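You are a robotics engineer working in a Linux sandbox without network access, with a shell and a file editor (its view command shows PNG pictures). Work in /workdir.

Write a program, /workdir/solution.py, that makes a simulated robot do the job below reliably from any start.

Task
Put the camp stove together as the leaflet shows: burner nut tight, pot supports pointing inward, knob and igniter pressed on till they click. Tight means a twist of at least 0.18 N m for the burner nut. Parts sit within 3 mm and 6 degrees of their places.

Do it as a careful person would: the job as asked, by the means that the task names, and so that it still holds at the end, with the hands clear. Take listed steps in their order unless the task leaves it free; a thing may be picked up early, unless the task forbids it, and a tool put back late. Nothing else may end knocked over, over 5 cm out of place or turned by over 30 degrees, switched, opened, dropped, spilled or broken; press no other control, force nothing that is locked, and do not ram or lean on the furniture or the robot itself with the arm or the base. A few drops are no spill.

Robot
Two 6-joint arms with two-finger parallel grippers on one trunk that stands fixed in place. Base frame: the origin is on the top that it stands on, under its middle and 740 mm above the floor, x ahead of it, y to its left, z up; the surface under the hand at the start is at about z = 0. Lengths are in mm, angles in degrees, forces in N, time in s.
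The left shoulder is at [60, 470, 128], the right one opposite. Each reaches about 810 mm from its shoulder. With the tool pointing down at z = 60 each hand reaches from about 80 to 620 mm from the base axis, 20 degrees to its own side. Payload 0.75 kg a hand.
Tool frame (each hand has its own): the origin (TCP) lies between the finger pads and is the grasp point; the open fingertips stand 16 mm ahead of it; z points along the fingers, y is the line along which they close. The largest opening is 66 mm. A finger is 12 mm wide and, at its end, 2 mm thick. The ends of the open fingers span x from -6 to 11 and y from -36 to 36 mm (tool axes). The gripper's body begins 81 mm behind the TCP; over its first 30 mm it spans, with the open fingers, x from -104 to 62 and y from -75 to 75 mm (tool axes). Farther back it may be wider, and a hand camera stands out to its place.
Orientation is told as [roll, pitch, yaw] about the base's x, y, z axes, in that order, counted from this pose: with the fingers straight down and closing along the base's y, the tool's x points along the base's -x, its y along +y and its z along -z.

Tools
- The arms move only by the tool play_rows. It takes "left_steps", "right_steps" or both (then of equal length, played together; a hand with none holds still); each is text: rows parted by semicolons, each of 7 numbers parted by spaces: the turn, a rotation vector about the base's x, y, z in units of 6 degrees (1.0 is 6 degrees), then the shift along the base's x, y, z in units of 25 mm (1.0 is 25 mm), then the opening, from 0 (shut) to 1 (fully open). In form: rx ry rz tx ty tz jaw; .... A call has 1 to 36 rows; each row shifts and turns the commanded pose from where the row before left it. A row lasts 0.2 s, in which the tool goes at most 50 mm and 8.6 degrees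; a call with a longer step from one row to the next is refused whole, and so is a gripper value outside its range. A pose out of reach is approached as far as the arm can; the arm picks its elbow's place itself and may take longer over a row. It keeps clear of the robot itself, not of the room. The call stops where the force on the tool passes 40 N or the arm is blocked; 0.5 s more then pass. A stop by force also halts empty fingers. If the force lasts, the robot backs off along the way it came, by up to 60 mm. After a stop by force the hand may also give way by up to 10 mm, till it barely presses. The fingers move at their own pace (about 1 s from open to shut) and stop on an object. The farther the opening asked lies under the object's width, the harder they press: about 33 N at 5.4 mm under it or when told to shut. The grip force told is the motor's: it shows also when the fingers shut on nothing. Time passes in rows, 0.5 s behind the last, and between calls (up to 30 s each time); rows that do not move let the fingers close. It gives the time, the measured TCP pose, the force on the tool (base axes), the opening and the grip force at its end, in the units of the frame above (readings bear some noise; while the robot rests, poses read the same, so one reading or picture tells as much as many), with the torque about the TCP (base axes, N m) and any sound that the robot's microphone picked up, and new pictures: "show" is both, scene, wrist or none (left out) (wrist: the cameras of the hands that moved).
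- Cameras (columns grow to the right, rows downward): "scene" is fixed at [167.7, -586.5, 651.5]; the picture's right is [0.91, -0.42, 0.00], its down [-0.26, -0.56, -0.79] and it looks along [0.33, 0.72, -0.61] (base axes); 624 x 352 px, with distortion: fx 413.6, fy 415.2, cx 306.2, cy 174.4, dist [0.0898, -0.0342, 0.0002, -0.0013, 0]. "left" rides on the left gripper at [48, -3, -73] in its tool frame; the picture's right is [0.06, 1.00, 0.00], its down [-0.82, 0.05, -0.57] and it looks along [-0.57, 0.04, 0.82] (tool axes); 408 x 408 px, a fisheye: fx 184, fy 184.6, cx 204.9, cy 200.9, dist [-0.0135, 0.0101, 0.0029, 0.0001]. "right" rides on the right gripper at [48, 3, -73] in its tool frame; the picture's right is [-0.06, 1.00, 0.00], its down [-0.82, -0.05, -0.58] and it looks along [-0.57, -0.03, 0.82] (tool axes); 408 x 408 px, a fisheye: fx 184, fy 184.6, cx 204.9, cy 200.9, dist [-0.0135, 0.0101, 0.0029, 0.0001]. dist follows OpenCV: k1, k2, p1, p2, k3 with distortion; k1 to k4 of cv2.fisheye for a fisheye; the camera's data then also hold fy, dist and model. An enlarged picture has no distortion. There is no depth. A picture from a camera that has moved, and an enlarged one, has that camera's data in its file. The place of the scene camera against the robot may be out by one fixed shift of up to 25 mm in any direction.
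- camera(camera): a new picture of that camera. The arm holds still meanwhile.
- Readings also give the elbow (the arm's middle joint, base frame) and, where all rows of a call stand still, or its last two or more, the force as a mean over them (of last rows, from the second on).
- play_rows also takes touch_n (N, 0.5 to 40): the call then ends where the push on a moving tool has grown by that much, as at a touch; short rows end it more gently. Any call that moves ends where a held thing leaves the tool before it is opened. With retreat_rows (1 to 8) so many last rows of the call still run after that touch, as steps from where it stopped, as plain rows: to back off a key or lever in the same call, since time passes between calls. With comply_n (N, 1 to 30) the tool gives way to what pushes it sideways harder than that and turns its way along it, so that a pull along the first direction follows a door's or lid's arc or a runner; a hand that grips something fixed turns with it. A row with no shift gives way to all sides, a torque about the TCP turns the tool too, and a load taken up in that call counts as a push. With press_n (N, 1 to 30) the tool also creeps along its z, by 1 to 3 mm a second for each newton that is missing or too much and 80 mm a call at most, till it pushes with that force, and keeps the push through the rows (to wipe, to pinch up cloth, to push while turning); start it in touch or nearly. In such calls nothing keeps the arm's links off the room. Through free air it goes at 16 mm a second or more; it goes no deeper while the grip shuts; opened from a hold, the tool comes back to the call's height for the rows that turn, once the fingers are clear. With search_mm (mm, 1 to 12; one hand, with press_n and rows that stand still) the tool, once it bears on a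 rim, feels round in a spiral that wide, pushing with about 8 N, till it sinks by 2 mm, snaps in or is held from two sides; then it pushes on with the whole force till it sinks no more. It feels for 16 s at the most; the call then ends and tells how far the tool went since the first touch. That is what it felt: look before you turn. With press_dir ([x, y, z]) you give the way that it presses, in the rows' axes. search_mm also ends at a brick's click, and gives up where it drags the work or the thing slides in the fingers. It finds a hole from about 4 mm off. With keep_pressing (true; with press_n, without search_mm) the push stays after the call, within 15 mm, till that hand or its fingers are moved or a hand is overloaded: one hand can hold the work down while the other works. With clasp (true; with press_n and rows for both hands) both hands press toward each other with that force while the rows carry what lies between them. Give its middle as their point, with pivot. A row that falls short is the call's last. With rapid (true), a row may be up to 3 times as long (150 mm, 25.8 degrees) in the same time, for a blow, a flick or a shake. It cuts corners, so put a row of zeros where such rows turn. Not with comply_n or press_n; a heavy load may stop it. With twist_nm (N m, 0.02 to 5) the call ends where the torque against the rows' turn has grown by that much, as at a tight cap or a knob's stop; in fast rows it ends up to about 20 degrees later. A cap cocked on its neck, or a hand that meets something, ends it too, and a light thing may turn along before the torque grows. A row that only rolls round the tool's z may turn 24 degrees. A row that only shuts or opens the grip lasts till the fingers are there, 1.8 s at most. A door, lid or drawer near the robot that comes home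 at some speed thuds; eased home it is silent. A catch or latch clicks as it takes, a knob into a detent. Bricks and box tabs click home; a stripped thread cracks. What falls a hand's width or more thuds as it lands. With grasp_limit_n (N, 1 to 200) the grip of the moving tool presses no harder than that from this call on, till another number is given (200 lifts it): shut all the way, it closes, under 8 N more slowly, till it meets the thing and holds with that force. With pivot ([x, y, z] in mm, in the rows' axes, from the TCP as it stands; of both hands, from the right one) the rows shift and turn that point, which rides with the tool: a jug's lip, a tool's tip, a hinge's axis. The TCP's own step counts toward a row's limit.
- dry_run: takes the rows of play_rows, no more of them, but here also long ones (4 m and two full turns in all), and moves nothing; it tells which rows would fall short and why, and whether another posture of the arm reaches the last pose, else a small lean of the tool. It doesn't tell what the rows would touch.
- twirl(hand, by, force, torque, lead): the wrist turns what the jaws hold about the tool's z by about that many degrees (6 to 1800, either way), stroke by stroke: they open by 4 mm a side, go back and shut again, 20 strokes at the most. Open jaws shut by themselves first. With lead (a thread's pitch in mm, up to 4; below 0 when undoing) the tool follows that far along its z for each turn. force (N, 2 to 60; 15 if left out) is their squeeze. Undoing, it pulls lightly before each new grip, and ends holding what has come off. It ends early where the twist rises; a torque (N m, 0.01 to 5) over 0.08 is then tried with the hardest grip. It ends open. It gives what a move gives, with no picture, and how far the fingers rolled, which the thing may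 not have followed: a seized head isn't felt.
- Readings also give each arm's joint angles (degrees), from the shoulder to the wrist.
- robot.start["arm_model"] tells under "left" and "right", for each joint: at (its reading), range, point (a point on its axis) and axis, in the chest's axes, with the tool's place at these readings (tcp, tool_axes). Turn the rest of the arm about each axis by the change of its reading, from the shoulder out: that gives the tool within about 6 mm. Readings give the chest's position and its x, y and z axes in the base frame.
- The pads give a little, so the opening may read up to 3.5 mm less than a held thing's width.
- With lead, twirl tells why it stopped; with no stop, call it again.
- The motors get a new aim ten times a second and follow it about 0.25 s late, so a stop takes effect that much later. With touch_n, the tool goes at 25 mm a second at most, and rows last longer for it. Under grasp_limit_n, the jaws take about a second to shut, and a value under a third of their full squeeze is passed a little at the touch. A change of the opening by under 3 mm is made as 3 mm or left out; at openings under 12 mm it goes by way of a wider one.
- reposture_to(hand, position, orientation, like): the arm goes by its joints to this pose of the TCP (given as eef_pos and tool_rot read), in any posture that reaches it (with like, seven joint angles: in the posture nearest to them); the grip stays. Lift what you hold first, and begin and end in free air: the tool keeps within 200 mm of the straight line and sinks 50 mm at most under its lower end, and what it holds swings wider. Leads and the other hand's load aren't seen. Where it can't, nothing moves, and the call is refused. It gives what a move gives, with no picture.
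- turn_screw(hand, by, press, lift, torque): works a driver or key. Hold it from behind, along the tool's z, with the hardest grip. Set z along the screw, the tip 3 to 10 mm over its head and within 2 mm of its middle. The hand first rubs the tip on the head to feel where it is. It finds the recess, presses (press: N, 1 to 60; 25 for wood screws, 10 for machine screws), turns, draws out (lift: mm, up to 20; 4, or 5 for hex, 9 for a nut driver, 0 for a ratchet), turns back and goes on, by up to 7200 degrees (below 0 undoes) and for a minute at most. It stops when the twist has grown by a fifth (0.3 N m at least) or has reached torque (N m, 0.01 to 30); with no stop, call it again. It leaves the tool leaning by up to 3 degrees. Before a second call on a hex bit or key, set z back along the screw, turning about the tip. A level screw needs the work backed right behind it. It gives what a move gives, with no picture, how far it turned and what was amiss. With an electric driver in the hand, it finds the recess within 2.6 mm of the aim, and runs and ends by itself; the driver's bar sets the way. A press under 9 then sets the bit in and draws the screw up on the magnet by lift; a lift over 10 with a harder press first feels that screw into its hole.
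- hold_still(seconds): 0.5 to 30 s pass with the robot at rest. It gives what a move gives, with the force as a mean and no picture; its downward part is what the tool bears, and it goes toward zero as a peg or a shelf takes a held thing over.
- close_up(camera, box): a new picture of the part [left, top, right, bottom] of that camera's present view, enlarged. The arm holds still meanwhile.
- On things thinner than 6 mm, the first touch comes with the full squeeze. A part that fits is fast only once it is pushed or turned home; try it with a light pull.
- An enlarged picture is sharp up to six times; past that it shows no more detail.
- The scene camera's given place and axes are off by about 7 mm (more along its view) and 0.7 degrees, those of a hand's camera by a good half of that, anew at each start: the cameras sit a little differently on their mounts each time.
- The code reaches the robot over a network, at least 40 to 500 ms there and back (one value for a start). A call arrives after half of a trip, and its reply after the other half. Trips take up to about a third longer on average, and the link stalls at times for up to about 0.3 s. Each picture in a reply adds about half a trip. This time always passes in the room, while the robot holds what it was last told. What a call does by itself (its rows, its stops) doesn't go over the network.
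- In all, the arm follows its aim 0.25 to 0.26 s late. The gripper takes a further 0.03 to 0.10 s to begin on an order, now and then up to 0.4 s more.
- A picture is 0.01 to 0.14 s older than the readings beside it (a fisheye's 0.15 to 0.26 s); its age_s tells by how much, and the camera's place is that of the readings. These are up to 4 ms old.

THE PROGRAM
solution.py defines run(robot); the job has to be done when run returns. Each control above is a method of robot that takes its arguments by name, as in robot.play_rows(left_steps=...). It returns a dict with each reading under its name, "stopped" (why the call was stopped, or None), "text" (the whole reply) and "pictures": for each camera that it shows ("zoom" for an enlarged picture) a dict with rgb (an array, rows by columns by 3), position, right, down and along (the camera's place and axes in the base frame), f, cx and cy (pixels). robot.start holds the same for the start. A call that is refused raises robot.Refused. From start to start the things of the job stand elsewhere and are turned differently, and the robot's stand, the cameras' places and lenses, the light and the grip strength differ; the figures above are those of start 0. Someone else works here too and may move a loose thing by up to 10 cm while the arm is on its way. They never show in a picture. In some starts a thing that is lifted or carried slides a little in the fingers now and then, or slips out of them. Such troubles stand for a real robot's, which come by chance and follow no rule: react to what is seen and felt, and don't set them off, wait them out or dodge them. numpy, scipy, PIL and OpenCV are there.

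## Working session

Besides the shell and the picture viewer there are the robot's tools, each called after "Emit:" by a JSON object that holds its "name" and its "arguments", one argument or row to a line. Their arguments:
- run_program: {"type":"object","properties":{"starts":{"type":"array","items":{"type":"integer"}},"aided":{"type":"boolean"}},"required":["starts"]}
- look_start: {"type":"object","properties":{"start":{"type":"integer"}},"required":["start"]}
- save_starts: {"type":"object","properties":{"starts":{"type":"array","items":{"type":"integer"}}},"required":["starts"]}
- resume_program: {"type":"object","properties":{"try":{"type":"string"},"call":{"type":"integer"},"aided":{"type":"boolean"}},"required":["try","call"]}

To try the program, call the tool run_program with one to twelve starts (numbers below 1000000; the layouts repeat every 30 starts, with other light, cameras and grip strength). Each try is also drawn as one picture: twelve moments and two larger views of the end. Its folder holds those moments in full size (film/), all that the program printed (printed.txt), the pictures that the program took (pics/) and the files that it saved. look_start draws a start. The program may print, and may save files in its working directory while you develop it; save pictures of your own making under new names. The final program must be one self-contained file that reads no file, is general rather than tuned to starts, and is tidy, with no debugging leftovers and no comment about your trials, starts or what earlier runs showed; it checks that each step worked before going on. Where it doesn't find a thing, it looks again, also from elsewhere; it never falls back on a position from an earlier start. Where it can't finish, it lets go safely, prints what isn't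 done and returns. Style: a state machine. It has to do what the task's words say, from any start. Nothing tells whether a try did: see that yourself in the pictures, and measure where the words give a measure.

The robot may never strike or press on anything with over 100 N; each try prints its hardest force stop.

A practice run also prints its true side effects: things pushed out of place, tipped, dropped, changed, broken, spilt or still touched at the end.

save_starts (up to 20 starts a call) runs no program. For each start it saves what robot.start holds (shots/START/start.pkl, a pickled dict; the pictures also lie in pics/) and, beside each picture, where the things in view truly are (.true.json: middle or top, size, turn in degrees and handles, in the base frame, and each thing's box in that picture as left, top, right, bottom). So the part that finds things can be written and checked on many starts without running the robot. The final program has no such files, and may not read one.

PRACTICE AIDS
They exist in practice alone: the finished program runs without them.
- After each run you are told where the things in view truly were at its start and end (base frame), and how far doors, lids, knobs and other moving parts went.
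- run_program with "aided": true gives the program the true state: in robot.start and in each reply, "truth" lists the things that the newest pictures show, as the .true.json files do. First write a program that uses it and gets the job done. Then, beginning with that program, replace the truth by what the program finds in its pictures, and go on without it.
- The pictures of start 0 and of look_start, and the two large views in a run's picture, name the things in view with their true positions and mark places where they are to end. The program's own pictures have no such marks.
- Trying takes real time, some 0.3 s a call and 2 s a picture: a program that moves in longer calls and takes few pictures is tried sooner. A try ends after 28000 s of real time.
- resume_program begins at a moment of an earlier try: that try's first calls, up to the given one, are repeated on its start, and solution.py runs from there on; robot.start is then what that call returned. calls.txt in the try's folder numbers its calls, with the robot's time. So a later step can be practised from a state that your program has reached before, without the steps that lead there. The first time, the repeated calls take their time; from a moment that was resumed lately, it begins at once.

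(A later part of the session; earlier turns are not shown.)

```bash
cd /workdir && sed -n 228,310p src/20_shapes.py
```

```text
class Stove:
    """The stove's base. Its frame has the origin under the burner post and the control tab along -y."""
    name, width, bite, lying = "stove base", 9.0, 25.0, False
    spins = ANY_SPIN
    radius, top, tab_side, tab_end, post_top = 80.0, 20.5, 52.0, 126.0, 85.0
    stem, hole = (28.0, -104.0, 34.0), (-30.0, -104.0, 20.5)
    sockets = [about_z(45 + 90 * k) @ shift(60, 0, 39) for k in range(4)]
    solids = ([cylinder(radius, 0, top), box((-tab_side, -tab_end, 0), (tab_side, 0, top)),
               cylinder(4.5, top, post_top), cylinder(3, top, stem[2], *stem[:2])]
              + [box((-12, -7, -18), (12, 7, 0)).moved(socket) for socket in sockets])
    landmarks = np.vstack([edge_arc((0, 0, top), radius, 16)[:, :3],
                           [(x, -y, 20) for x in (-52, 0, 52, 64) for y in (90, 126)]])
    grips = [grip_down_to(height, tilt, cost=cost + extra)
             for height, extra in ((60, 0), (77, 2)) for tilt, cost in TILTS.items()]

    def edges(self, eye):
        side, end, top = self.tab_side, self.tab_end, self.top
        rim = np.vstack([edge_arc((0, 0, 16.8), self.radius, 50, GREENER, -45, 225),
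                         edge_line((-side, -end, top), (side, -end, top), 18, (0, 1, 0), GREENER)]
                        + [edge_line((x, -66, top), (x, -end, top), 12, (-x, 0, 0), GREENER) for x in (side, -side)])
        socket = np.vstack([edge_rectangle(12, 7, (7, 4), WHITER), edge_rectangle(7.35, 2.8, (5, 2), -WHITER)])
        return np.vstack([rim, edge_arc(self.hole, 6.1, 14, DARKER), edge_arc(self.stem, 2.05, 6, YELLOWER),
                          edge_arc((0, 0, self.post_top), 3.05, 8, YELLOWER)]
                         + [carry_edges(place, socket) for place in self.sockets])


class Block:
    """The wooden block that the supports stand in. Its frame has the origin under their middle."""
    name = "wooden block"
    solids = [box((-75, -57.5, 0), (75, 122.5, 20))]
    slots = [standing(x, y, 0 if x > 0 else 180, 6) for x in (44, -44) for y in (32.5, -32.5)]
    hole = (0, 92, 20)


class Leaflet:
    """The leaflet's stand. Its frame has the origin under the middle of its front edge and x to its back."""
    name = "leaflet"
    solids = [box((0, -210, -9), (193, 210, 4)), box((-4, -215, 0), (30, 215, 310)).moved(about_y(30))]


COLLAR = Turned("air collar", [(12, 0, 18)], [(11.65, 18), (6.17, 18), (12, 0.2)], [(Colour.BRASS, 9, 18)], 13)
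GUARD = Turned("wind guard", [(29, 0, 13)], [(29, 13), (27.4, 13), (29, 0)], [(Colour.GREY, 18, 13)], 10)
HEAD = Turned("burner head", [(19, 0, 23)], [(18.7, 23), (6.2, 23), (19, 0.2)], [(Colour.COPPER, 13, 23)], 10)
DISC = Turned("flame disc", [(23, 0, 9)], [(22.75, 9), (6.17, 9), (23, 0.2)], [(Colour.DARK, 15, 9)], 7.5)
NUT = Turned("burner nut", [(13, 0, 12)], [(12.65, 12), (5.55, 12), (13, 0.2)], [(Colour.BRASS, 9, 12)], 10)
KNOB = Turned("gas knob", [(15, 0, 17), (13, 17, 19)], [(13, 19), (15, 17), (15, 0)], [(Colour.RED, 9, 19)], 15)
IGNITER = Turned("igniter", [(6, 1.5, 14), (10, 14, 27), (7, 27, 32), (6, 32, 33)],
                 [(4.5, 0), (6, 1.5), (10, 14), (10, 27), (7, 27), (7, 32), (6, 33)],
                 [(Colour.DARK, 10, 20), (Colour.DARK, 6, 6), (Colour.COPPER, 7, 30)], 16.5,
                 {**TILTS, -45: 0.0, -40: 0.3, -90: 0.0, 90: 0.0, -70: 0.4, 110: 0.4, -110: 0.8, 70: 0.8, 130: 1.5})
SUPPORT, STOVE, BLOCK, LEAFLET = Support(), Stove(), Block(), Leaflet()
SPIN_GRIP = grip_down_to(3.8, 0, x=0.0)     # holds the nut on the wrist's axis
PULL_GRIP = grip_down_to(5.5, 0)            # holds it with the pads' whole width, well clear of the disc

TABLE = box((-70, -900, -50), (900, 900, 0))
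ROBOT = [cylinder(50, 0, 55), cylinder(33, 55, 105), cylinder(22, 105, 600, -8),
         cylinder(105, 0, 25, 55, 470), cylinder(105, 0, 25, 55, -470),
         cylinder(70, 25, 170, 60, 470), cylinder(70, 25, 170, 60, -470)]


@dataclass(frozen=True, eq=False)
class Seat:
    """Where a part belongs."""
    pose: np.ndarray    # in the stove's frame
    entry: float        # how far above it the part first meets the stove
    perch: float = 0.0  # how far above it the part rests till it is screwed or clicked home


def post_seat(height, perch=0.0):
    return Seat(shift(z=height), STOVE.post_top - height, perch)


SOCKET_SEATS = [Seat(socket @ shift(z=-15), 15) for socket in STOVE.sockets]

# The leaflet's steps: each part and the seats that it may take.
STEPS = ([(COLLAR, [post_seat(22)]), (GUARD, [post_seat(40)]), (HEAD, [post_seat(43)]), (DISC, [post_seat(66)]),
          (NUT, [post_seat(75, 6.4)])] + 4 * [(SUPPORT, SOCKET_SEATS)]
         + [(IGNITER, [Seat(shift(*STOVE.hole[:2], 7.5), 13, 1.1)]),
            (KNOB, [Seat(shift(*STOVE.stem[:2], 21), 13, 1.0)])])
```

```bash
cd /workdir && cat src/60_planner.py
```

```text
# ---------------------------------------------------------------- planning

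TRAVEL_HEIGHT = 120.0   # hands and their loads pass over all but the leaflet at this height
WIND = 150.0            # the wrist turns the nut from minus this angle to this angle
DETOUR = 4.0            # what it costs to put a part down elsewhere first
DRAGGING = 2.5          # what it costs to drag the stove
HOPELESS = 25.0         # what a step counts that no hand can do


@dataclass(frozen=True)
class Stance:
    """How a hand stands at a thing."""
    arm: Arm
    grip: Grip
    spin: np.ndarray        # of the grip about the thing's axis
    tool: np.ndarray
    cost: float
    in_way: Piece = None    # a loose part that has to go first


@dataclass(frozen=True)
class Move:
    """A piece is taken in one stance and brought to another, at a seat or on the table.

    Without a second stance, it is on its seat already and is to be screwed or pressed home.
    """
    piece: Piece
    take: Stance
    put: Stance
    seat: Seat = None

    @property
    def cost(self):
        return self.take.grip.cost + self.take.cost + self.put.cost


def cheapest(options):
    return min(filter(None, options), key=lambda option: option.cost, default=None)


def effort(arm, tools, rise):
    """What it costs an arm to stand at each of these poses and to rise from there; infinite if it cannot."""
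    raised = shift(z=rise) @ tools
    joints, slack = arm.joints_for(tools), np.minimum(arm.slack(tools), arm.slack(raised))
    steady = np.abs(arm.joints_for(raised) - joints).max(-1) < 45
    cost = (np.clip(1 - slack / 12, 0, 1) + (joints[..., 3] / 90) ** 2 + 0.4 * (joints[..., 5] / 170) ** 2
            + 8 * np.abs(tools[..., 2, 1]))
    return np.where((slack > 0) & steady, cost, np.inf)


def room(tools, width, solids):
    """The room between the solids and the hand at each pose; 1 is ample, and at 0 they touch."""
    points, radii = hand_balls(width)
    places = points @ tools[:, :3, :3].transpose(0, 2, 1) + tools[:, None, :3, 3]
    gaps = np.min([solid.distance(places) for solid in solids], axis=0) - radii
    return (gaps / np.minimum(2 + 0.6 * (TIP_Z - points[:, 2]), 14)).min(-1)


def pinch(rooms):
    return np.where(rooms > 0.3, 3 * np.clip(1 - rooms, 0, 1) ** 2, np.inf)


def rise_at(piece, seat=None):
    """How far the hand must be able to go straight up from a piece."""
    return max(piece.shape.bite, seat.entry if seat else 0) + 12


class Planner:
    """Chooses hands, grips, places and ways."""

    def __init__(self, scene, arms):
        self.scene, self.arms = scene, arms
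        self.failures = []      # the stances in which something went wrong

    # Stances

    def _crowding(self, piece, tools):
        """What the hand's surroundings cost at each pose, and the loose part that is in its way there."""
        width, middle = opening_for(piece.shape), origin(tools[0])
        others = [other for other in self.scene.known(but=[piece]) if not isinstance(other.carrier, Arm)]
        fixed = ROBOT + [solid for other in others if not other.loose for solid in other.solids]
        costs = pinch(room(tools, width, [TABLE] + [solid for solid in fixed if solid.distance(middle) < 260]))
        in_way = np.full(len(tools), None)
        for other in others:
            if other.loose and length(origin(other.pose) - middle) < 220:
                extra = pinch(room(tools, width, other.solids))
                in_way[np.isinf(extra)] = other
                costs += np.minimum(extra, DETOUR + 2)
        return costs, in_way

    def _shunning(self, arm, tools):
        """What each pose costs for being like one in which something went wrong."""
        costs = np.zeros(len(tools))
        for failure in self.failures:
            if failure.arm is arm:
                near = length(tools[:, :3, 3] - origin(failure.tool)) < 30
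                costs += 0.7 * near * np.clip(1 - angle_between(tools, failure.tool) / 50, 0, 1)
        return costs

    def stance(self, arm, piece, grip, pose, seat=None):
        """The arm's best stance with this grip on a piece at this pose, or None."""
        tools = pose @ piece.shape.spins @ inverse(grip.held)
        costs = effort(arm, tools, rise_at(piece, seat))
        usable = np.flatnonzero(costs < 8)
        if not len(usable):
            return None
        crowding, in_way = self._crowding(piece, tools[usable])
        costs = costs[usable] + crowding + self._shunning(arm, tools[usable])
        best = costs.argmin()
        if np.isinf(costs[best]):
            return None
        return Stance(arm, grip, piece.shape.spins[usable[best]], tools[usable[best]], costs[best], in_way[best])

    def stances(self, piece, pose, seat=None, steepest=180):
        """The best stance of each free arm with each grip that is tilted by no more than steepest."""
        stances = [self.stance(arm, piece, grip, pose, seat) for arm in self.arms for grip in piece.shape.grips
                   if abs(grip.tilt) <= steepest and not self.scene.riders(arm)]
        return list(filter(None, stances))

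    def viewpoints(self, part, favourite):
        """Arms and the poses from above which they can look at a part on the stove, the easiest first."""
        options = []
        for arm in self.arms:
            for grip in part.shape.grips:
                tools = part.pose @ part.shape.spins[::5] @ inverse(grip.held)
                costs = effort(arm, tools, rise_at(part)) + grip.cost + 2 * (arm is not favourite)
                options += [(cost, arm, tool) for cost, tool in zip(costs, tools) if cost < 12 and abs(grip.tilt) < 40]
        return [option[1:] for option in sorted(options, key=lambda option: option[0])]

    def twister(self, arm, nut):
        """The stance in which the arm turns the nut, with the wrist wound back, or None."""
        tools = nut.pose @ ANY_SPIN @ inverse(SPIN_GRIP.held)
        crowding, _ = self._crowding(nut, tools)
        cost = effort(arm, tools, rise_at(nut)).min() + crowding.max()
        if np.isinf(cost):
            return None
        best = np.abs(arm.joints_for(tools)[:, 5] + WIND).argmin()
        return Stance(arm, SPIN_GRIP, ANY_SPIN[best], tools[best], cost + self._shunning(arm, tools)[best])

    def finisher(self, part):
        """The stance from which a part on its seat is best screwed or pressed home, or None."""
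        if part.shape is NUT:
            return cheapest(self.twister(arm, part) for arm in self.arms)
        return cheapest(replace(stance, cost=stance.cost + stance.grip.cost + abs(stance.grip.tilt) / 20)
                        for stance in self.stances(part, part.pose, steepest=30))

    # Moves

    def _takes(self, part):
        """The stances in which a part can be taken; for a held part, the one that it is in."""
        if isinstance(part.carrier, Arm):
            tilt = np.degrees(np.arccos(-part.place[2, 2]))
            return [Stance(part.carrier, Grip(part.place, tilt, 0.0), np.eye(4), part.carrier.pose, 0.0)]
        return self.stances(part, part.pose)

    def _moves(self, piece, takes, pose, seat=None):
        for take in takes:
            put = self.stance(take.arm, piece, take.grip, pose, seat)
            if put:
                yield Move(piece, take, put, seat)

    def delivery(self, parts):
        """The best move that brings one of these like parts to a free seat, or None."""
        moves = []
        for part in parts:
            takes = [take for take in self._takes(part) if abs(take.grip.tilt) < 52]
            for seat in self.scene.free_seats(part):
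                moves += self._moves(part, takes, self.scene.stove.pose @ seat.pose, seat)
        return cheapest(moves)

    def _spots(self, part, keep_clear):
        """Free places on the table, each with what its narrowness and distance cost."""
        cells = map_cells(np.arange(130, 470, 20), np.arange(-380, 390, 20), 8.0).reshape(-1, 3)
        solids = self.scene.solids(but=[part]) + keep_clear
        gaps = np.min([solid.distance(cells) for solid in solids], axis=0) - part.shape.radius
        farthest = np.max([length(cells - arm.shoulder) for arm in self.arms], axis=0)
        costs = np.clip(70 - gaps, 0, None) / 25 + np.clip(farthest - 540, 0, None) / 100
        spots = []
        for index in np.argsort(costs):
            if gaps[index] > 25 and len(spots) < 24 and all(length(cells[index] - other) > 45 for other, _ in spots):
                spots.append((cells[index], costs[index]))
        return spots

    def relay(self, part, keep_clear=(), limit=np.inf):
        """The best move that puts a part down at a free place, counting its way on to its seat.

        Gives None unless both together cost less than the limit.
        """
        takes = sorted((take for take in self._takes(part) if not take.in_way), key=lambda take: take.cost)
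        seat = part.seats[0]
        puts = self.stances(replace(part, carrier=None), self.scene.stove.pose @ seat.pose, seat, steepest=45)
        best, least = None, limit
        for cell, cost in self._spots(part, list(keep_clear)) if takes else ():
            for yaw in range(0, 360, 30) if part.shape.lying else (0,):
                pose = standing(*cell[:2], yaw) @ part.shape.rest
                onward = cheapest(self._moves(part, puts, pose))
                total = cost + (onward.cost if onward else HOPELESS)
                if total < least:
                    move = cheapest(move for move in self._moves(part, takes, pose) if not move.put.in_way)
                    if move and total + move.cost < least:
                        best, least = move, total + move.cost
        return best

    # The stove's place

    def _burden(self, part, seat, places):
        """What a step would cost by reach alone, with the stove at each of these places."""
        def put(arm, grip):
            tools = (places @ seat.pose)[:, None] @ part.shape.spins[::2] @ inverse(grip.held)
            return effort(arm, tools, rise_at(part, seat)).min(1)

        puts = {(arm, grip): grip.cost + put(arm, grip)
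                for arm in self.arms for grip in part.shape.grips if abs(grip.tilt) <= 45}
        anyhow = np.min(list(puts.values()), axis=0)
        ways = [anyhow + (HOPELESS if part.shape is SUPPORT else DETOUR)]
        if part.lost or part.seat or isinstance(part.carrier, Arm):
            ways.append(anyhow)
        else:
            ways += [take.cost + puts[take.arm, take.grip] for take in self.stances(part, part.pose, steepest=45)]
        cost = np.min(ways, axis=0)
        if seat.perch:
            finishing = [SPIN_GRIP] if part.shape is NUT else [grip for grip in part.shape.grips if 0 <= grip.tilt <= 20]
            cost += np.min([grip.cost + put(arm, grip) for arm in self.arms for grip in finishing], axis=0)
        return np.minimum(cost, HOPELESS + length(places[:, :2, 3] - (250, 0)) / 50)

    def _cramping(self, place):
        """What it would cost to get at the igniter and its hole with the stove at this place and built up."""
        if self.scene.igniter.seat:
            return 0.0
        future = Scene()
        future.block, future.leaflet = self.scene.block, self.scene.leaflet
        future.stove.ride(None, place)
        planner, igniter = Planner(future, self.arms), future.igniter
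        for part in future.before(igniter):
            part.put_on(future.stove, future.free_seats(part)[0])
        seat = igniter.seats[0]
        stances = [cheapest(planner.stance(arm, igniter, grip, place @ seat.pose, seat)
                            for arm in self.arms for grip in IGNITER.grips if -50 < grip.tilt < -35)]
        if not self.scene.igniter.lost:
            stances.append(cheapest(planner.stances(igniter, self.scene.igniter.pose)))
        return sum(stance.cost if stance else HOPELESS for stance in stances)

    def _burdens(self, places):
        """What the remaining steps would cost at each place: those before the nut, and the others."""
        early, late = np.zeros((2, len(places)))
        sockets = iter(self.scene.free_seats(self.scene.supports[0]))
        for part in self.scene.parts:
            if not part.firm:
                seat = part.seat or (next(sockets) if part.shape is SUPPORT else part.seats[0])
                total = early if part in self.scene.before(self.scene.nut) else late
                total += self._burden(part, seat, places)
        return early, late

    def _in_path(self, place):
        """The pieces that the stove would meet on its straight way to a place."""
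        start = self.scene.stove.pose
        way = np.linspace(0, 1, 16)[:, None, None] * (origin(place) - origin(start))
        points = carry(start, STOVE.landmarks * (1, 1, 0.3)) + way

        def met(solids):
            gaps = np.min([solid.distance(points) for solid in solids], axis=(0, 2))
            return gaps.min() < min(18, gaps[0] - 2)

        others = [other for other in self.scene.known(but=[self.scene.stove]) if other.carrier is None]
        return [other for other in others if met(other.solids)] + [None] * bool(met(ROBOT))

    def drag(self):
        """The move that drags the stove to a better place, or clears its way there; None if it is best left."""
        stove, nut = self.scene.stove, self.scene.nut
        ways = map_cells(np.arange(175, 430, 15), np.arange(-190, 120, 15), 0.0).reshape(-1, 3) - origin(stove.pose)
        ways = np.vstack([np.zeros(3), ways[length(ways) > 25]])
        places = np.array([shift(*way) @ stove.pose for way in ways])
        early, late = self._burdens(places)
        # While earlier steps are due, a second drag can still mend the later ones.
        cap = late.min() + DRAGGING + 3.5 if not all(part.firm for part in self.scene.before(nut)) else np.inf
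        bounds = early + np.minimum(late, cap) + length(ways) / 150

        def burden(index):
            return early[index] + min(late[index] + self._cramping(places[index]), cap) + length(ways[index]) / 150

        best, least = None, burden(0) - DRAGGING
        handle = nut if nut.carrier is stove else stove
        takes = [take for take in self.stances(handle, handle.pose) if not take.in_way] if bounds.min() < least else []
        for index in np.argsort(bounds)[:150]:
            if bounds[index] >= least:
                break
            met = self._in_path(places[index])
            if bounds[index] + DETOUR * len(met) >= least or not all(other and other.loose for other in met):
                continue
            move = cheapest(self._dragged(handle, take, ways[index]) for take in takes)
            cost = burden(index) + DETOUR * len(met) + move.cost / 2 if move else np.inf
            if cost < least:
                best, least = (move, met, ways[index]), cost
        if best is None:
            return None
        move, met, way = best
        swept = [solid.moved(shift(*share * way)) for solid in stove.solids[:2] for share in np.linspace(0, 1, 6)]
        return self.relay(met[0], swept) if met else move

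    @staticmethod
    def _dragged(handle, take, way):
        """The move in which the hand keeps its orientation all along this way, or None."""
        tools = np.array([shift(*share * way) @ take.tool for share in np.linspace(0, 1, 5)])
        cost = effort(take.arm, tools, rise_at(handle)).max()
        if np.isfinite(cost) and np.abs(np.diff(take.arm.joints_for(tools), axis=0)).max() < 45:
            return Move(handle, take, replace(take, tool=tools[-1], cost=cost))
        return None

    def next_move(self, part):
        """What to do next so that this part, or one like it, gets home; None if no hand can do anything."""
        held = isinstance(part.carrier, Arm)
        move = None if held else self.drag()
        if move:
            return move
        if part.seat:
            stance = self.finisher(part)
            move = stance and Move(part, stance, None, part.seat)
        else:
            move = self.delivery([part] if held else [other for other in self.scene.alike(part.shape)
                                                      if not other.seat and not other.lost])
            if part.shape is not SUPPORT and (move is None or move.cost > DETOUR + 2):
                move = self.relay(part, limit=move.cost - DETOUR - 1 if move else np.inf if held else HOPELESS) or move
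        if move is None:
            return None
        crowded = [stance for stance in (move.take, move.put) if stance and stance.in_way]
        return self.clearing(crowded[0]) if crowded else move

    def clearing(self, stance):
        """The move that takes away the loose part that is in a stance's way, or None."""
        return self.relay(stance.in_way, [cylinder(110, 0, 50, *origin(stance.tool)[:2])])

    # Ways

    def _lowest(self, arm, tools):
        """The height of the lowest point of the hand and its load at each pose."""
        points = [hand_balls(OPENING)[0]] + [carry(part.place, part.shape.landmarks) for part in self.scene.riders(arm)]
        return (tools[..., 2, :3] @ np.vstack(points).T).min(-1) + tools[..., 2, 3]

    def ascent(self, arm, pose):
        """From a pose to the height for travel: straight up while the arm reaches, then leaning outward."""
        ups = [shift(z=z) @ pose for z in np.linspace(max(0, TRAVEL_HEIGHT - self._lowest(arm, pose)), 0, 12)]
        axis = about_z(arm.azimuth(origin(pose)))[:3, 1]
        leaning = [turned_about(origin(ups[0]), -angle * axis, ups[0]) for angle in range(0, 60, 4)]

        def reached(other):
            return arm.slack(other) > 0 and np.abs(arm.joints_for(other) - arm.joints_for(pose)).max() < 100

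        straight = next(filter(reached, ups), pose)
        return [pose, straight, next(filter(reached, leaning), straight)]

    def route(self, arm, goal):
        """Joint angles that take the hand up, across and down to a pose."""
        def lines(poses):
            return [joints for a, b in pairwise(poses) if not np.allclose(a, b, atol=0.01) for joints in arm.line(a, b, 22)]

        def tucked(pose):
            return standing(*arm.shoulder[:2], arm.azimuth(origin(pose))) @ shift(300, 0, 250) @ pointing_down(0)

        up, down = self.ascent(arm, arm.pose), self.ascent(arm, goal)[::-1]
        start, end = up[-1], down[0]
        tall = ROBOT + ([] if self.scene.leaflet.lost else self.scene.leaflet.solids)
        ways = []
        for stops in ([], [tucked(start)], [tucked(end)], [tucked(start), tucked(end)]):
            across = [joints for a, b in pairwise([start] + stops + [end]) for joints in arm.swing(a, b)]
            tools = np.array([start] + [arm.pose_at(joints) for joints in across])
            ease = np.minimum(room(tools, OPENING, tall), (self._lowest(arm, tools) - TRAVEL_HEIGHT + 28) / 14)
            ways.append((min(ease.min() / max(min(1.0, 0.8 * ease[0], 0.8 * ease[-1]), 0.1), 1.0), across))
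        return lines(up) + max(ways, key=lambda way: way[0])[1] + lines(down)
```

```bash
cd /workdir && cat src/70_job.py
```

```text
# ----------------------------------------------------------------- the job

TIGHT = 0.27            # N m: the twist that is asked for, and a margin for the wrist's friction
MOST_ATTEMPTS = 16      # plans for one step
MOST_ROUNDS = 5         # searches of the whole table for one thing
MOST_STROKES = 14       # of the wrist on the nut
MOST_TAPS = 15          # on a seat's mouth, with a new look after every third

# Places for looking over the table: x, y toward the arm's own side, and tilt.
LOOKOUTS = [(230, 110, -10), (340, 110, 0), (400, 110, 20), (400, 320, 20), (340, 320, 0), (230, 320, -10)]
# How they are varied from one round to the next: x, y, z and yaw.
ROUNDS = [(0, 0, 250, 0), (-50, -70, 215, 0), (-20, 70, 230, -35), (-60, 0, 280, 35), (0, -40, 190, -20)]
# Views of the stove that show an arm's errors: how much nearer, how far round, z, yaw and tilt.
CALIBRATION_VIEWS = [(110, 0, 230, 0, 0), (0, 0, 170, 0, 0), (130, 0, 150, 0, 20),
                     (0, -3, 150, 110, 0), (0, 3, 150, -110, 0)]


class State(Enum):
    PREPARE = auto()
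    PLAN = auto()
    SURVEY = auto()
    CALIBRATE = auto()
    GRIP = auto()
    LIFT = auto()
    APPROACH = auto()
    ALIGN = auto()
    TAP = auto()
    LOWER = auto()
    SET_DOWN = auto()
    DRAG = auto()
    RUN_DOWN = auto()
    REWIND = auto()
    TIGHTEN = auto()
    PRESS = auto()
    CHECK = auto()
    RECOVER = auto()
    FINISH = auto()
    DONE = auto()


class Job:
    """The state machine. Each state is a method of its name that gives the next state or raises Trouble."""

    def __init__(self, robot):
        self.link = Link(robot)
        self.arms = [Arm(self.link, side) for side in ("left", "right")]
        self.scene = Scene()
        self.planner = Planner(self.scene, self.arms)
        self.arm = self.arms[0]     # the one at work; the other one is parked
        self.prepared = self.calibrated = self.inspected = False
        self.move = None
        self.work = None            # the state that follows the grip
        self.goal = None            # the held part's pose on its seat, as the arm at work sees it
        self.drift = np.zeros(3)    # how far the hand tends to stray on its way down to the seat
        self.attempts = self.rounds = self.taps = self.strokes = self.pulls = 0

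    def run(self):
        state = State.PREPARE
        while state is not State.DONE:
            try:
                state = getattr(self, state.name.lower())()
            except Trouble as trouble:
                print(f"{state.name.lower()}: {trouble}")
                state = {State.RECOVER: State.PLAN, State.FINISH: State.DONE}.get(state, State.RECOVER)
        undone = [part.shape.name for part in self.scene.parts if not part.home]
        print(f"Not done: {', '.join(undone)}." if undone else "The stove is put together.")

    # What several states share

    def park(self, arm, ahead=0):
        point = np.array([280 + ahead, 430 * arm.sign, 230])
        arm.follow(self.planner.route(arm, shift(*point) @ pointing_down(arm.azimuth(point))), rest=3)

    def travel(self, arm, pose):
        if arm is not self.arm:
            self.park(self.arm)
            self.arm = arm
        arm.follow(self.planner.route(arm, pose), rest=3)

    def hover(self, arm, pose):
        """Goes to the height for travel over a pose."""
        self.travel(arm, self.planner.ascent(arm, pose)[-1])

    def holds(self, piece):
        return max(piece.shape.width - 4.5, 2.0) < self.arm.width < piece.shape.width + 2

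    def let_go(self, piece):
        self.arm.relax()
        self.arm.set_jaw(opening_for(piece.shape))
        self.hover(self.arm, self.arm.pose)

    def raised(self, height):
        """The tool's pose with the held part at this height over its seat."""
        return self.goal @ shift(z=height) @ inverse(self.move.piece.place)

    def held_height(self):
        """How far the held part is above its seat."""
        part = self.move.piece
        if not self.holds(part):
            raise Trouble(f"the {part.shape.name} slipped out")
        return origin(inverse(self.goal) @ part.pose)[2]

    def see_held(self, reach):
        if not self.holds(self.move.piece) or not self.scene.see_in_hand(self.arm, self.move.piece, reach):
            raise Trouble(f"the {self.move.piece.shape.name} is not made out in the fingers")

    @staticmethod
    def vantage(arm, point, nearer, aside, height, yaw, tilt):
        """A pose for looking at a point of the table, well short of where the leaflet may stand."""
        distance = np.clip(length((point - arm.shoulder)[:2]) - nearer, 190, 530)
        outward = about_y(-max(distance - 460, 0) / 3.5)     # a leaning hand reaches farther
        pose = (standing(*arm.shoulder[:2], arm.azimuth(point) + aside) @ shift(distance, 0, height)
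                @ outward @ pointing_down(yaw, tilt))
        pose[0, 3] = min(pose[0, 3], 400)
        return pose

    def lookouts(self, wanted):
        """Arms and their poses for a search: first where the wanted things were last, then all over the table."""
        for piece in wanted:
            if piece.place is not None:
                point = origin(piece.pose)
                arm = min(self.arms, key=lambda arm: length(point - arm.shoulder) + 120 * (arm is not self.arm))
                yield arm, self.vantage(arm, point, *CALIBRATION_VIEWS[0])
        dx, dy, z, yaw = ROUNDS[self.rounds % len(ROUNDS)]
        for arm in sorted(self.arms, key=lambda arm: arm is not self.arm):
            for x, y, tilt in LOOKOUTS:
                yield arm, shift(x + dx, (y + dy) * arm.sign, z) @ pointing_down(yaw * arm.sign, tilt)

    # The states

    def prepare(self):
        """Parks the arms and finds out where their cameras sit."""
        for arm in self.arms:
            arm.jaw = OPENING
            self.park(arm, ahead=(0, 70, -70)[self.attempts % 3])
        for arm in self.arms:
            arm.find_fingers()
        self.prepared = True
        return State.PLAN

    def plan(self):
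        """Decides what comes next."""
        scene = self.scene
        self.move = self.goal = None
        self.attempts += 1
        if self.attempts > MOST_ATTEMPTS or self.rounds >= MOST_ROUNDS:
            return State.FINISH
        if not self.prepared:
            return State.PREPARE
        if not self.calibrated:
            return State.SURVEY if scene.stove.lost else State.CALIBRATE
        if scene.due() is None and not self.inspected:
            self.inspected = True
            for part in scene.parts[scene.parts.index(scene.nut):-1]:
                part.home = False
        part = scene.due()
        if part is None:
            return State.FINISH
        needed = [scene.stove, part] + [scene.block] * (part.carrier is scene.block)
        if any(piece in needed or self.rounds < 2 for piece in scene.missing()):
            return State.SURVEY
        if part.firm:
            return State.CHECK
        self.move = self.planner.next_move(part)
        if self.move is None:
            if part.loose:
                part.lose()
            raise Trouble(f"no hand can bring the {part.shape.name} home")
        if self.move.put is None:
            self.work = State.RUN_DOWN if part is scene.nut else State.PRESS
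        elif self.move.piece is scene.stove or self.move.piece.seat:
            self.work = State.DRAG
        else:
            self.work = State.LIFT
        self.taps = self.strokes = self.pulls = 0
        self.drift = np.zeros(3)
        return State.LIFT if isinstance(self.move.piece.carrier, Arm) else State.GRIP

    def survey(self):
        """Looks over the table for what is missing; before the calibration, for the stove alone."""
        scene = self.scene

        def wanted():
            return [piece for piece in scene.missing() if self.calibrated or piece is scene.stove]

        views = []
        for arm, pose in self.lookouts(wanted()):
            if arm.slack(pose) > 0:
                self.travel(arm, pose)
                views.append(arm.look())
                for piece in wanted():
                    if piece.lost:
                        scene.seek(views[-1], piece)
            if not wanted() and not (self.calibrated and scene.leaflet.lost):
                break
        if self.calibrated and scene.leaflet.lost:
            scene.find_leaflet(views)
        self.rounds = self.rounds + 1 if wanted() else 0
        return State.PLAN

    def calibrate(self):
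        """Shows each camera the stove from several sides, to learn where its arm truly is."""
        stove = self.scene.stove
        calibration = Calibration(self.arms, stove.pose)
        for arm in self.arms:
            for index, numbers in enumerate(CALIBRATION_VIEWS):
                self.travel(arm, self.vantage(arm, origin(stove.pose), *numbers))
                spotted = self.scene.spot_stove(arm.look()) if index == 0 else None
                view, match = self.scene.sight_stove(arm, stove.pose if spotted is None else spotted)
                if match.share < GOOD_SHARE or calibration.add(view, match) > 8:
                    stove.lose()
                    raise Trouble("the stove is not where it was")
                stove.ride(None, standing(*calibration.place))
        self.calibrated = True
        return State.PLAN

    def grip(self):
        """Takes hold of the move's piece, looking at it from above and again from close by."""
        piece, stance = self.move.piece, self.move.take
        arm, hold = stance.arm, stance.spin @ inverse(stance.grip.held)
        arm.jaw = OPENING
        self.hover(arm, stance.tool)
        pose = self.scene.locate(arm, piece, 14, swivel=8)
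        arm.jaw = opening_for(piece.shape)
        self.travel(arm, shift(z=piece.shape.bite + 9) @ pose @ hold)
        pose = self.scene.locate(arm, piece, 4, swivel=3)
        arm.glide(pose @ hold, step=5, rest=2)
        self.shut_on(piece, pose @ hold)
        if self.work is State.LIFT:
            held = inverse(arm.pose) @ pose @ stance.spin
            held[1, 3] -= carry(held, origin(inverse(stance.grip.held) @ FINGERTIPS))[1]
            piece.ride(arm, arm.pose @ held)
        return self.work

    def shut_on(self, piece, tool):
        self.arm.settle(tool, across=0.8)
        self.arm.set_jaw(0)
        if not self.holds(piece):
            raise Trouble(f"the fingers did not shut on the {piece.shape.name}")

    def lift(self):
        """Lifts the part, slowly at first, and sees how it sits in the fingers."""
        arm, part = self.move.take.arm, self.move.piece
        if arm is self.arm and origin(part.pose)[2] < 40:
            arm.glide(shift(z=24) @ arm.pose, step=4, rest=0)
        self.hover(arm, arm.pose)
        self.see_held(5)
        return State.APPROACH if self.move.seat else State.SET_DOWN

    def aim_at_seat(self, stove):
        self.goal = stove @ self.move.seat.pose @ self.move.put.spin

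    def approach(self):
        """Carries the part over its seat."""
        scene, entry = self.scene, self.move.seat.entry
        self.aim_at_seat(scene.stove.pose)
        self.hover(self.arm, self.raised(entry + 4))
        self.aim_at_seat(scene.locate(self.arm, scene.stove, 12, swivel=6))
        self.see_held(3)
        self.travel(self.arm, self.raised(entry + 9))
        return State.ALIGN

    def align(self):
        """Looks at the seat and the held part from close by."""
        self.aim_at_seat(self.scene.locate(self.arm, self.scene.stove, 4, swivel=0))
        self.see_held(3)
        return State.TAP

    def tap(self):
        """Lowers the part gently into the seat's mouth; where it meets the rim instead, it is raised again."""
        arm, part, seat = self.arm, self.move.piece, self.move.seat
        if self.taps == MOST_TAPS:
            raise Trouble(f"the {part.shape.name} does not go in")
        self.taps += 1
        against = shift(*-self.drift)
        arm.settle(against @ self.raised(seat.entry + 3.5), part.place, across=0.7, height=2.0)
        for depth in (3, 7):
            arm.glide(against @ self.raised(max(seat.entry - depth, seat.perch - 1)), step=2.5, rest=2, touching=True)
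            if self.held_height() > seat.entry - 1.2 and arm.push > 4.5:
                break
        if self.held_height() < max(seat.entry - 3.5, seat.perch + 1.8):
            return State.LOWER
        self.drift = 0.9 * self.drift + (0.35, 0.35, 0) * (origin(part.pose) - origin(self.goal))
        arm.glide(shift(*-self.drift) @ self.raised(seat.entry + 4), step=3, rest=2)
        return State.TAP if self.taps % 3 else State.ALIGN

    def lower(self):
        """Lets the part down onto its seat, and makes sure that it has not slid up in the fingers instead."""
        arm, part, seat = self.arm, self.move.piece, self.move.seat
        snaps, height = self.link.snaps, self.held_height()
        if height > seat.perch + 2:
            arm.follow(arm.line(self.raised(height), self.raised(seat.perch - 1), 5), rest=2, touching=True)
        for force in (3, 8):
            arm.press(self.raised(max(seat.perch - 1, self.held_height() - 3)), part.place, force)
            if self.held_height() < seat.perch + 2:
                break
        self.scene.see_in_hand(arm, part, 3)
        if self.held_height() > seat.entry - 1.8:
            arm.glide(self.raised(seat.entry + 9), step=3, rest=2)
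            return State.ALIGN
        part.put_on(self.scene.stove, seat, seat.perch)
        part.firm = not seat.perch or self.link.snaps > snaps
        if not part.firm and part is not self.scene.nut and abs(self.move.take.grip.tilt) <= 30:
            return State.PRESS
        self.let_go(part)
        return State.PLAN

    def set_down(self):
        """Puts the part down on a free place of the table."""
        arm, part = self.arm, self.move.piece
        target = self.move.put.tool @ self.move.take.grip.held
        tool = target @ inverse(part.place)
        self.travel(arm, shift(z=14) @ tool)
        arm.glide(shift(z=-2) @ tool, step=3, rest=2, touching=True)
        arm.press(shift(z=-2) @ tool, part.place, 2)
        part.ride(None, target @ inverse(self.move.put.spin))
        self.let_go(part)
        return State.PLAN

    def drag(self):
        """Slides the stove over the table, holding it by its post or nut."""
        arm, stove = self.arm, self.scene.stove
        start, way = arm.pose, origin(self.move.put.tool) - origin(self.move.take.tool)
        path = arm.line(start, shift(*way) @ start, 8)
        arm.follow([joints + arm.strain(joints, FINGERTIPS, 2 * unit(way)) for joints in path], rest=3, touching=True)
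        stove.slide_to(shift(*origin(arm.pose) - origin(start)) @ stove.pose)
        self.let_go(self.move.piece)
        self.scene.locate(arm, stove, 10, swivel=27)
        return State.PLAN

    def run_down(self):
        """One stroke of the wrist on the nut; it ends early where the nut comes to bear."""
        arm, nut = self.arm, self.scene.nut
        arm.press(arm.pose, FINGERTIPS, 5)
        bears = arm.roll(WIND, 10 if nut.clearance < 2.2 else 18, twist_nm=0.08)["stopped"]
        self.work = State.TIGHTEN if bears else State.RUN_DOWN
        return State.REWIND

    def rewind(self):
        """Opens, turns the wrist back and takes the nut anew."""
        arm, nut = self.arm, self.scene.nut
        self.strokes += 1
        if self.strokes > MOST_STROKES:
            raise Trouble("the burner nut does not get tight")
        arm.relax()
        arm.set_jaw(opening_for(NUT))
        arm.roll(-WIND, 22)
        self.scene.locate(arm, self.scene.stove, 4, swivel=27 if nut.clearance < 3 else 9)
        centre = origin(self.scene.locate(arm, nut, 3, swivel=0, carrier_too=False))
        self.goal = standing(*centre[:2], bearing(-arm.pose[:3, 0]), centre[2])
        self.shut_on(nut, self.goal @ inverse((PULL_GRIP if self.work is State.TIGHTEN else SPIN_GRIP).held))
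        return self.work

    def tighten(self):
        """Pulls the nut tight by the wrist's torque. The hand bears down so that the stove does not turn along."""
        arm, nut = self.arm, self.scene.nut
        arm.press(arm.pose, FINGERTIPS, min(11 + 2 * self.pulls, 17))
        self.pulls += 1
        farthest = arm.joints[5] + 32
        while arm.twist < TIGHT and arm.aim[5] < farthest:
            arm.roll(arm.aim[5] + np.clip((TIGHT - arm.twist) / 0.02, 2, 5))
        clear_of_disc = origin(inverse(self.goal) @ arm.pose @ FINGERTIPS)[2] > 1.3
        nut.firm = arm.twist >= TIGHT and clear_of_disc
        if not nut.firm:
            self.work = State.TIGHTEN if arm.twist > TIGHT / 2 else State.RUN_DOWN
            return State.REWIND
        self.let_go(nut)
        self.scene.locate(arm, self.scene.stove, 6, swivel=27)
        return State.PLAN

    def press(self):
        """Pushes a part home on its seat, harder and harder till it clicks if it is one that does."""
        arm, part = self.arm, self.move.piece
        start, snaps = arm.pose, self.link.snaps
        for force in (8, 14, 19, 24, 28, 31) if part.seat.perch else (6, 10):
            sunk = origin(arm.pose)[2] - origin(start)[2]
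            if arm.press(shift(z=sunk - 1) @ start, FINGERTIPS, force)["stopped"] or self.link.snaps > snaps:
                break
        part.firm = not part.seat.perch or self.link.snaps > snaps
        if not part.firm:
            raise Trouble(f"the {part.shape.name} did not click")
        self.let_go(part)
        return State.PLAN

    def check(self):
        """Looks whether the part that is due sits as it should."""
        part = self.scene.due()
        viewpoints = self.planner.viewpoints(part, self.arm)
        if not viewpoints:
            raise Trouble(f"no camera gets near the {part.shape.name}")
        arm, tool = viewpoints[3 * part.misses % len(viewpoints)]
        arm.jaw = OPENING
        self.hover(arm, tool)
        stove = self.scene.locate(arm, self.scene.stove, 8, swivel=6)
        miss = inverse(stove @ part.seat.pose) @ self.scene.locate_on(arm, part, stove)
        if length(origin(miss)[:2]) > 2.5 or origin(miss)[2] > 2.8 or lean(miss) > 5:
            part.firm = False
            raise Trouble(f"the {part.shape.name} does not sit right")
        part.home = True
        self.attempts = 0
        return State.PLAN

    def recover(self):
        """Finds out what the hand still holds. A part that is in its seat is left there."""
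        arm, move, scene = self.arm, self.move, self.scene
        if move:
            self.planner.failures.append(move.put if move.piece.carrier is arm else move.take)
        for part in scene.riders(arm):
            place = None if self.goal is None else origin(inverse(self.goal) @ part.pose)
            if place is not None and length(place[:2]) < 4 and place[2] < move.seat.entry - 3:
                part.put_on(scene.stove, move.seat, move.seat.perch)
            elif not self.holds(part):
                part.lose()
        arm.relax()
        if not scene.riders(arm) and arm.jaw == 0:
            arm.set_jaw(opening_for(move.piece.shape) if move else OPENING)
        arm.glide(self.planner.ascent(arm, arm.pose)[1], step=6, rest=0)
        self.hover(arm, arm.pose)
        return State.PLAN

    def finish(self):
        """Puts down what is still held and takes the hands clear."""
        for arm in self.arms:
            for part in self.scene.riders(arm):
                self.hover(arm, arm.pose)
                self.move = self.planner.relay(part)
                if self.move:
                    self.set_down()
        self.park(self.arm)
        return State.DONE


def run(robot):
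    Job(robot).run()
```

```bash
cd /workdir && ls runs | tail -8 && ls dev && cat build.py && cat off.py
```

```text
015_start2
016_start2
017_start0
017_start1
017_start6
018_start1
018_start3
018_start4
e1.py
e2.py
e3.py
e4.py
e5.py
e6.py
e7.py
e8.py
hooks.py
snapshot.py
x1.py
import sys,glob,os,pickle,base64,zlib,numpy as np
# build.py final | [SNAP=run:call] build.py dev [extra files]
parts=[open(f).read() for f in sorted(glob.glob('src/*.py'))]
if sys.argv[1]=='dev':
    snap='None'
    if os.environ.get('SNAP'):
        run,call=os.environ['SNAP'].split(':'); d=pickle.load(open('runs/%s/log.pkl'%run,'rb')); start=dict(d['start']); start.pop('truth',None)
        start['pictures']={c:dict(p,rgb=np.zeros((9,9,3),np.uint8)) for c,p in start['pictures'].items()}
        s=pickle.load(open('runs/%s/snaps.pkl'%run,'rb'))[int(call)]
        snap=repr(base64.b64encode(zlib.compress(pickle.dumps((start,s,int(call))))).decode())
    parts+=['\n\nSNAP = %s\n'%snap,open('dev/snapshot.py').read()]+[open(f).read() for f in sys.argv[2:]]+[open('dev/hooks.py').read()]
open('solution.py','w').write(''.join(parts).rstrip()+'\n')
compile(open('solution.py').read(),'solution.py','exec')
# offline job from a snapshot: from off import *; job=load_job('013_start6',514)
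import pickle,glob,numpy as np,time
exec(''.join(open(f).read() for f in sorted(glob.glob('/workdir/src/*.py'))).replace('from dataclasses import','from dataclasses import',1)); exec(open('/workdir/dev/snapshot.py').read())
np.set_printoptions(precision=1,suppress=True,linewidth=220)
class _R:
    class Refused(Exception): pass
def load_job(run,call):
    d=pickle.load(open('/workdir/runs/%s/log.pkl'%run,'rb')); r=_R(); r.start=d['start']; job=Job(r)
    for n,k,q in d['log'][:call-d.get('base',0)]:
        if not isinstance(q,tuple): job.link.readings.update(q)
    put_snapshot(job,pickle.load(open('/workdir/runs/%s/snaps.pkl'%run,'rb'))[call]); return job
def show(st): return '%s t%d %s q%s c%.1f %s' % (st.arm.side, st.grip.tilt, origin(st.tool).round(), st.arm.joints_for(st.tool).round(), st.cost, st.in_way.shape.name if st.in_way else '') if st else '-'
```

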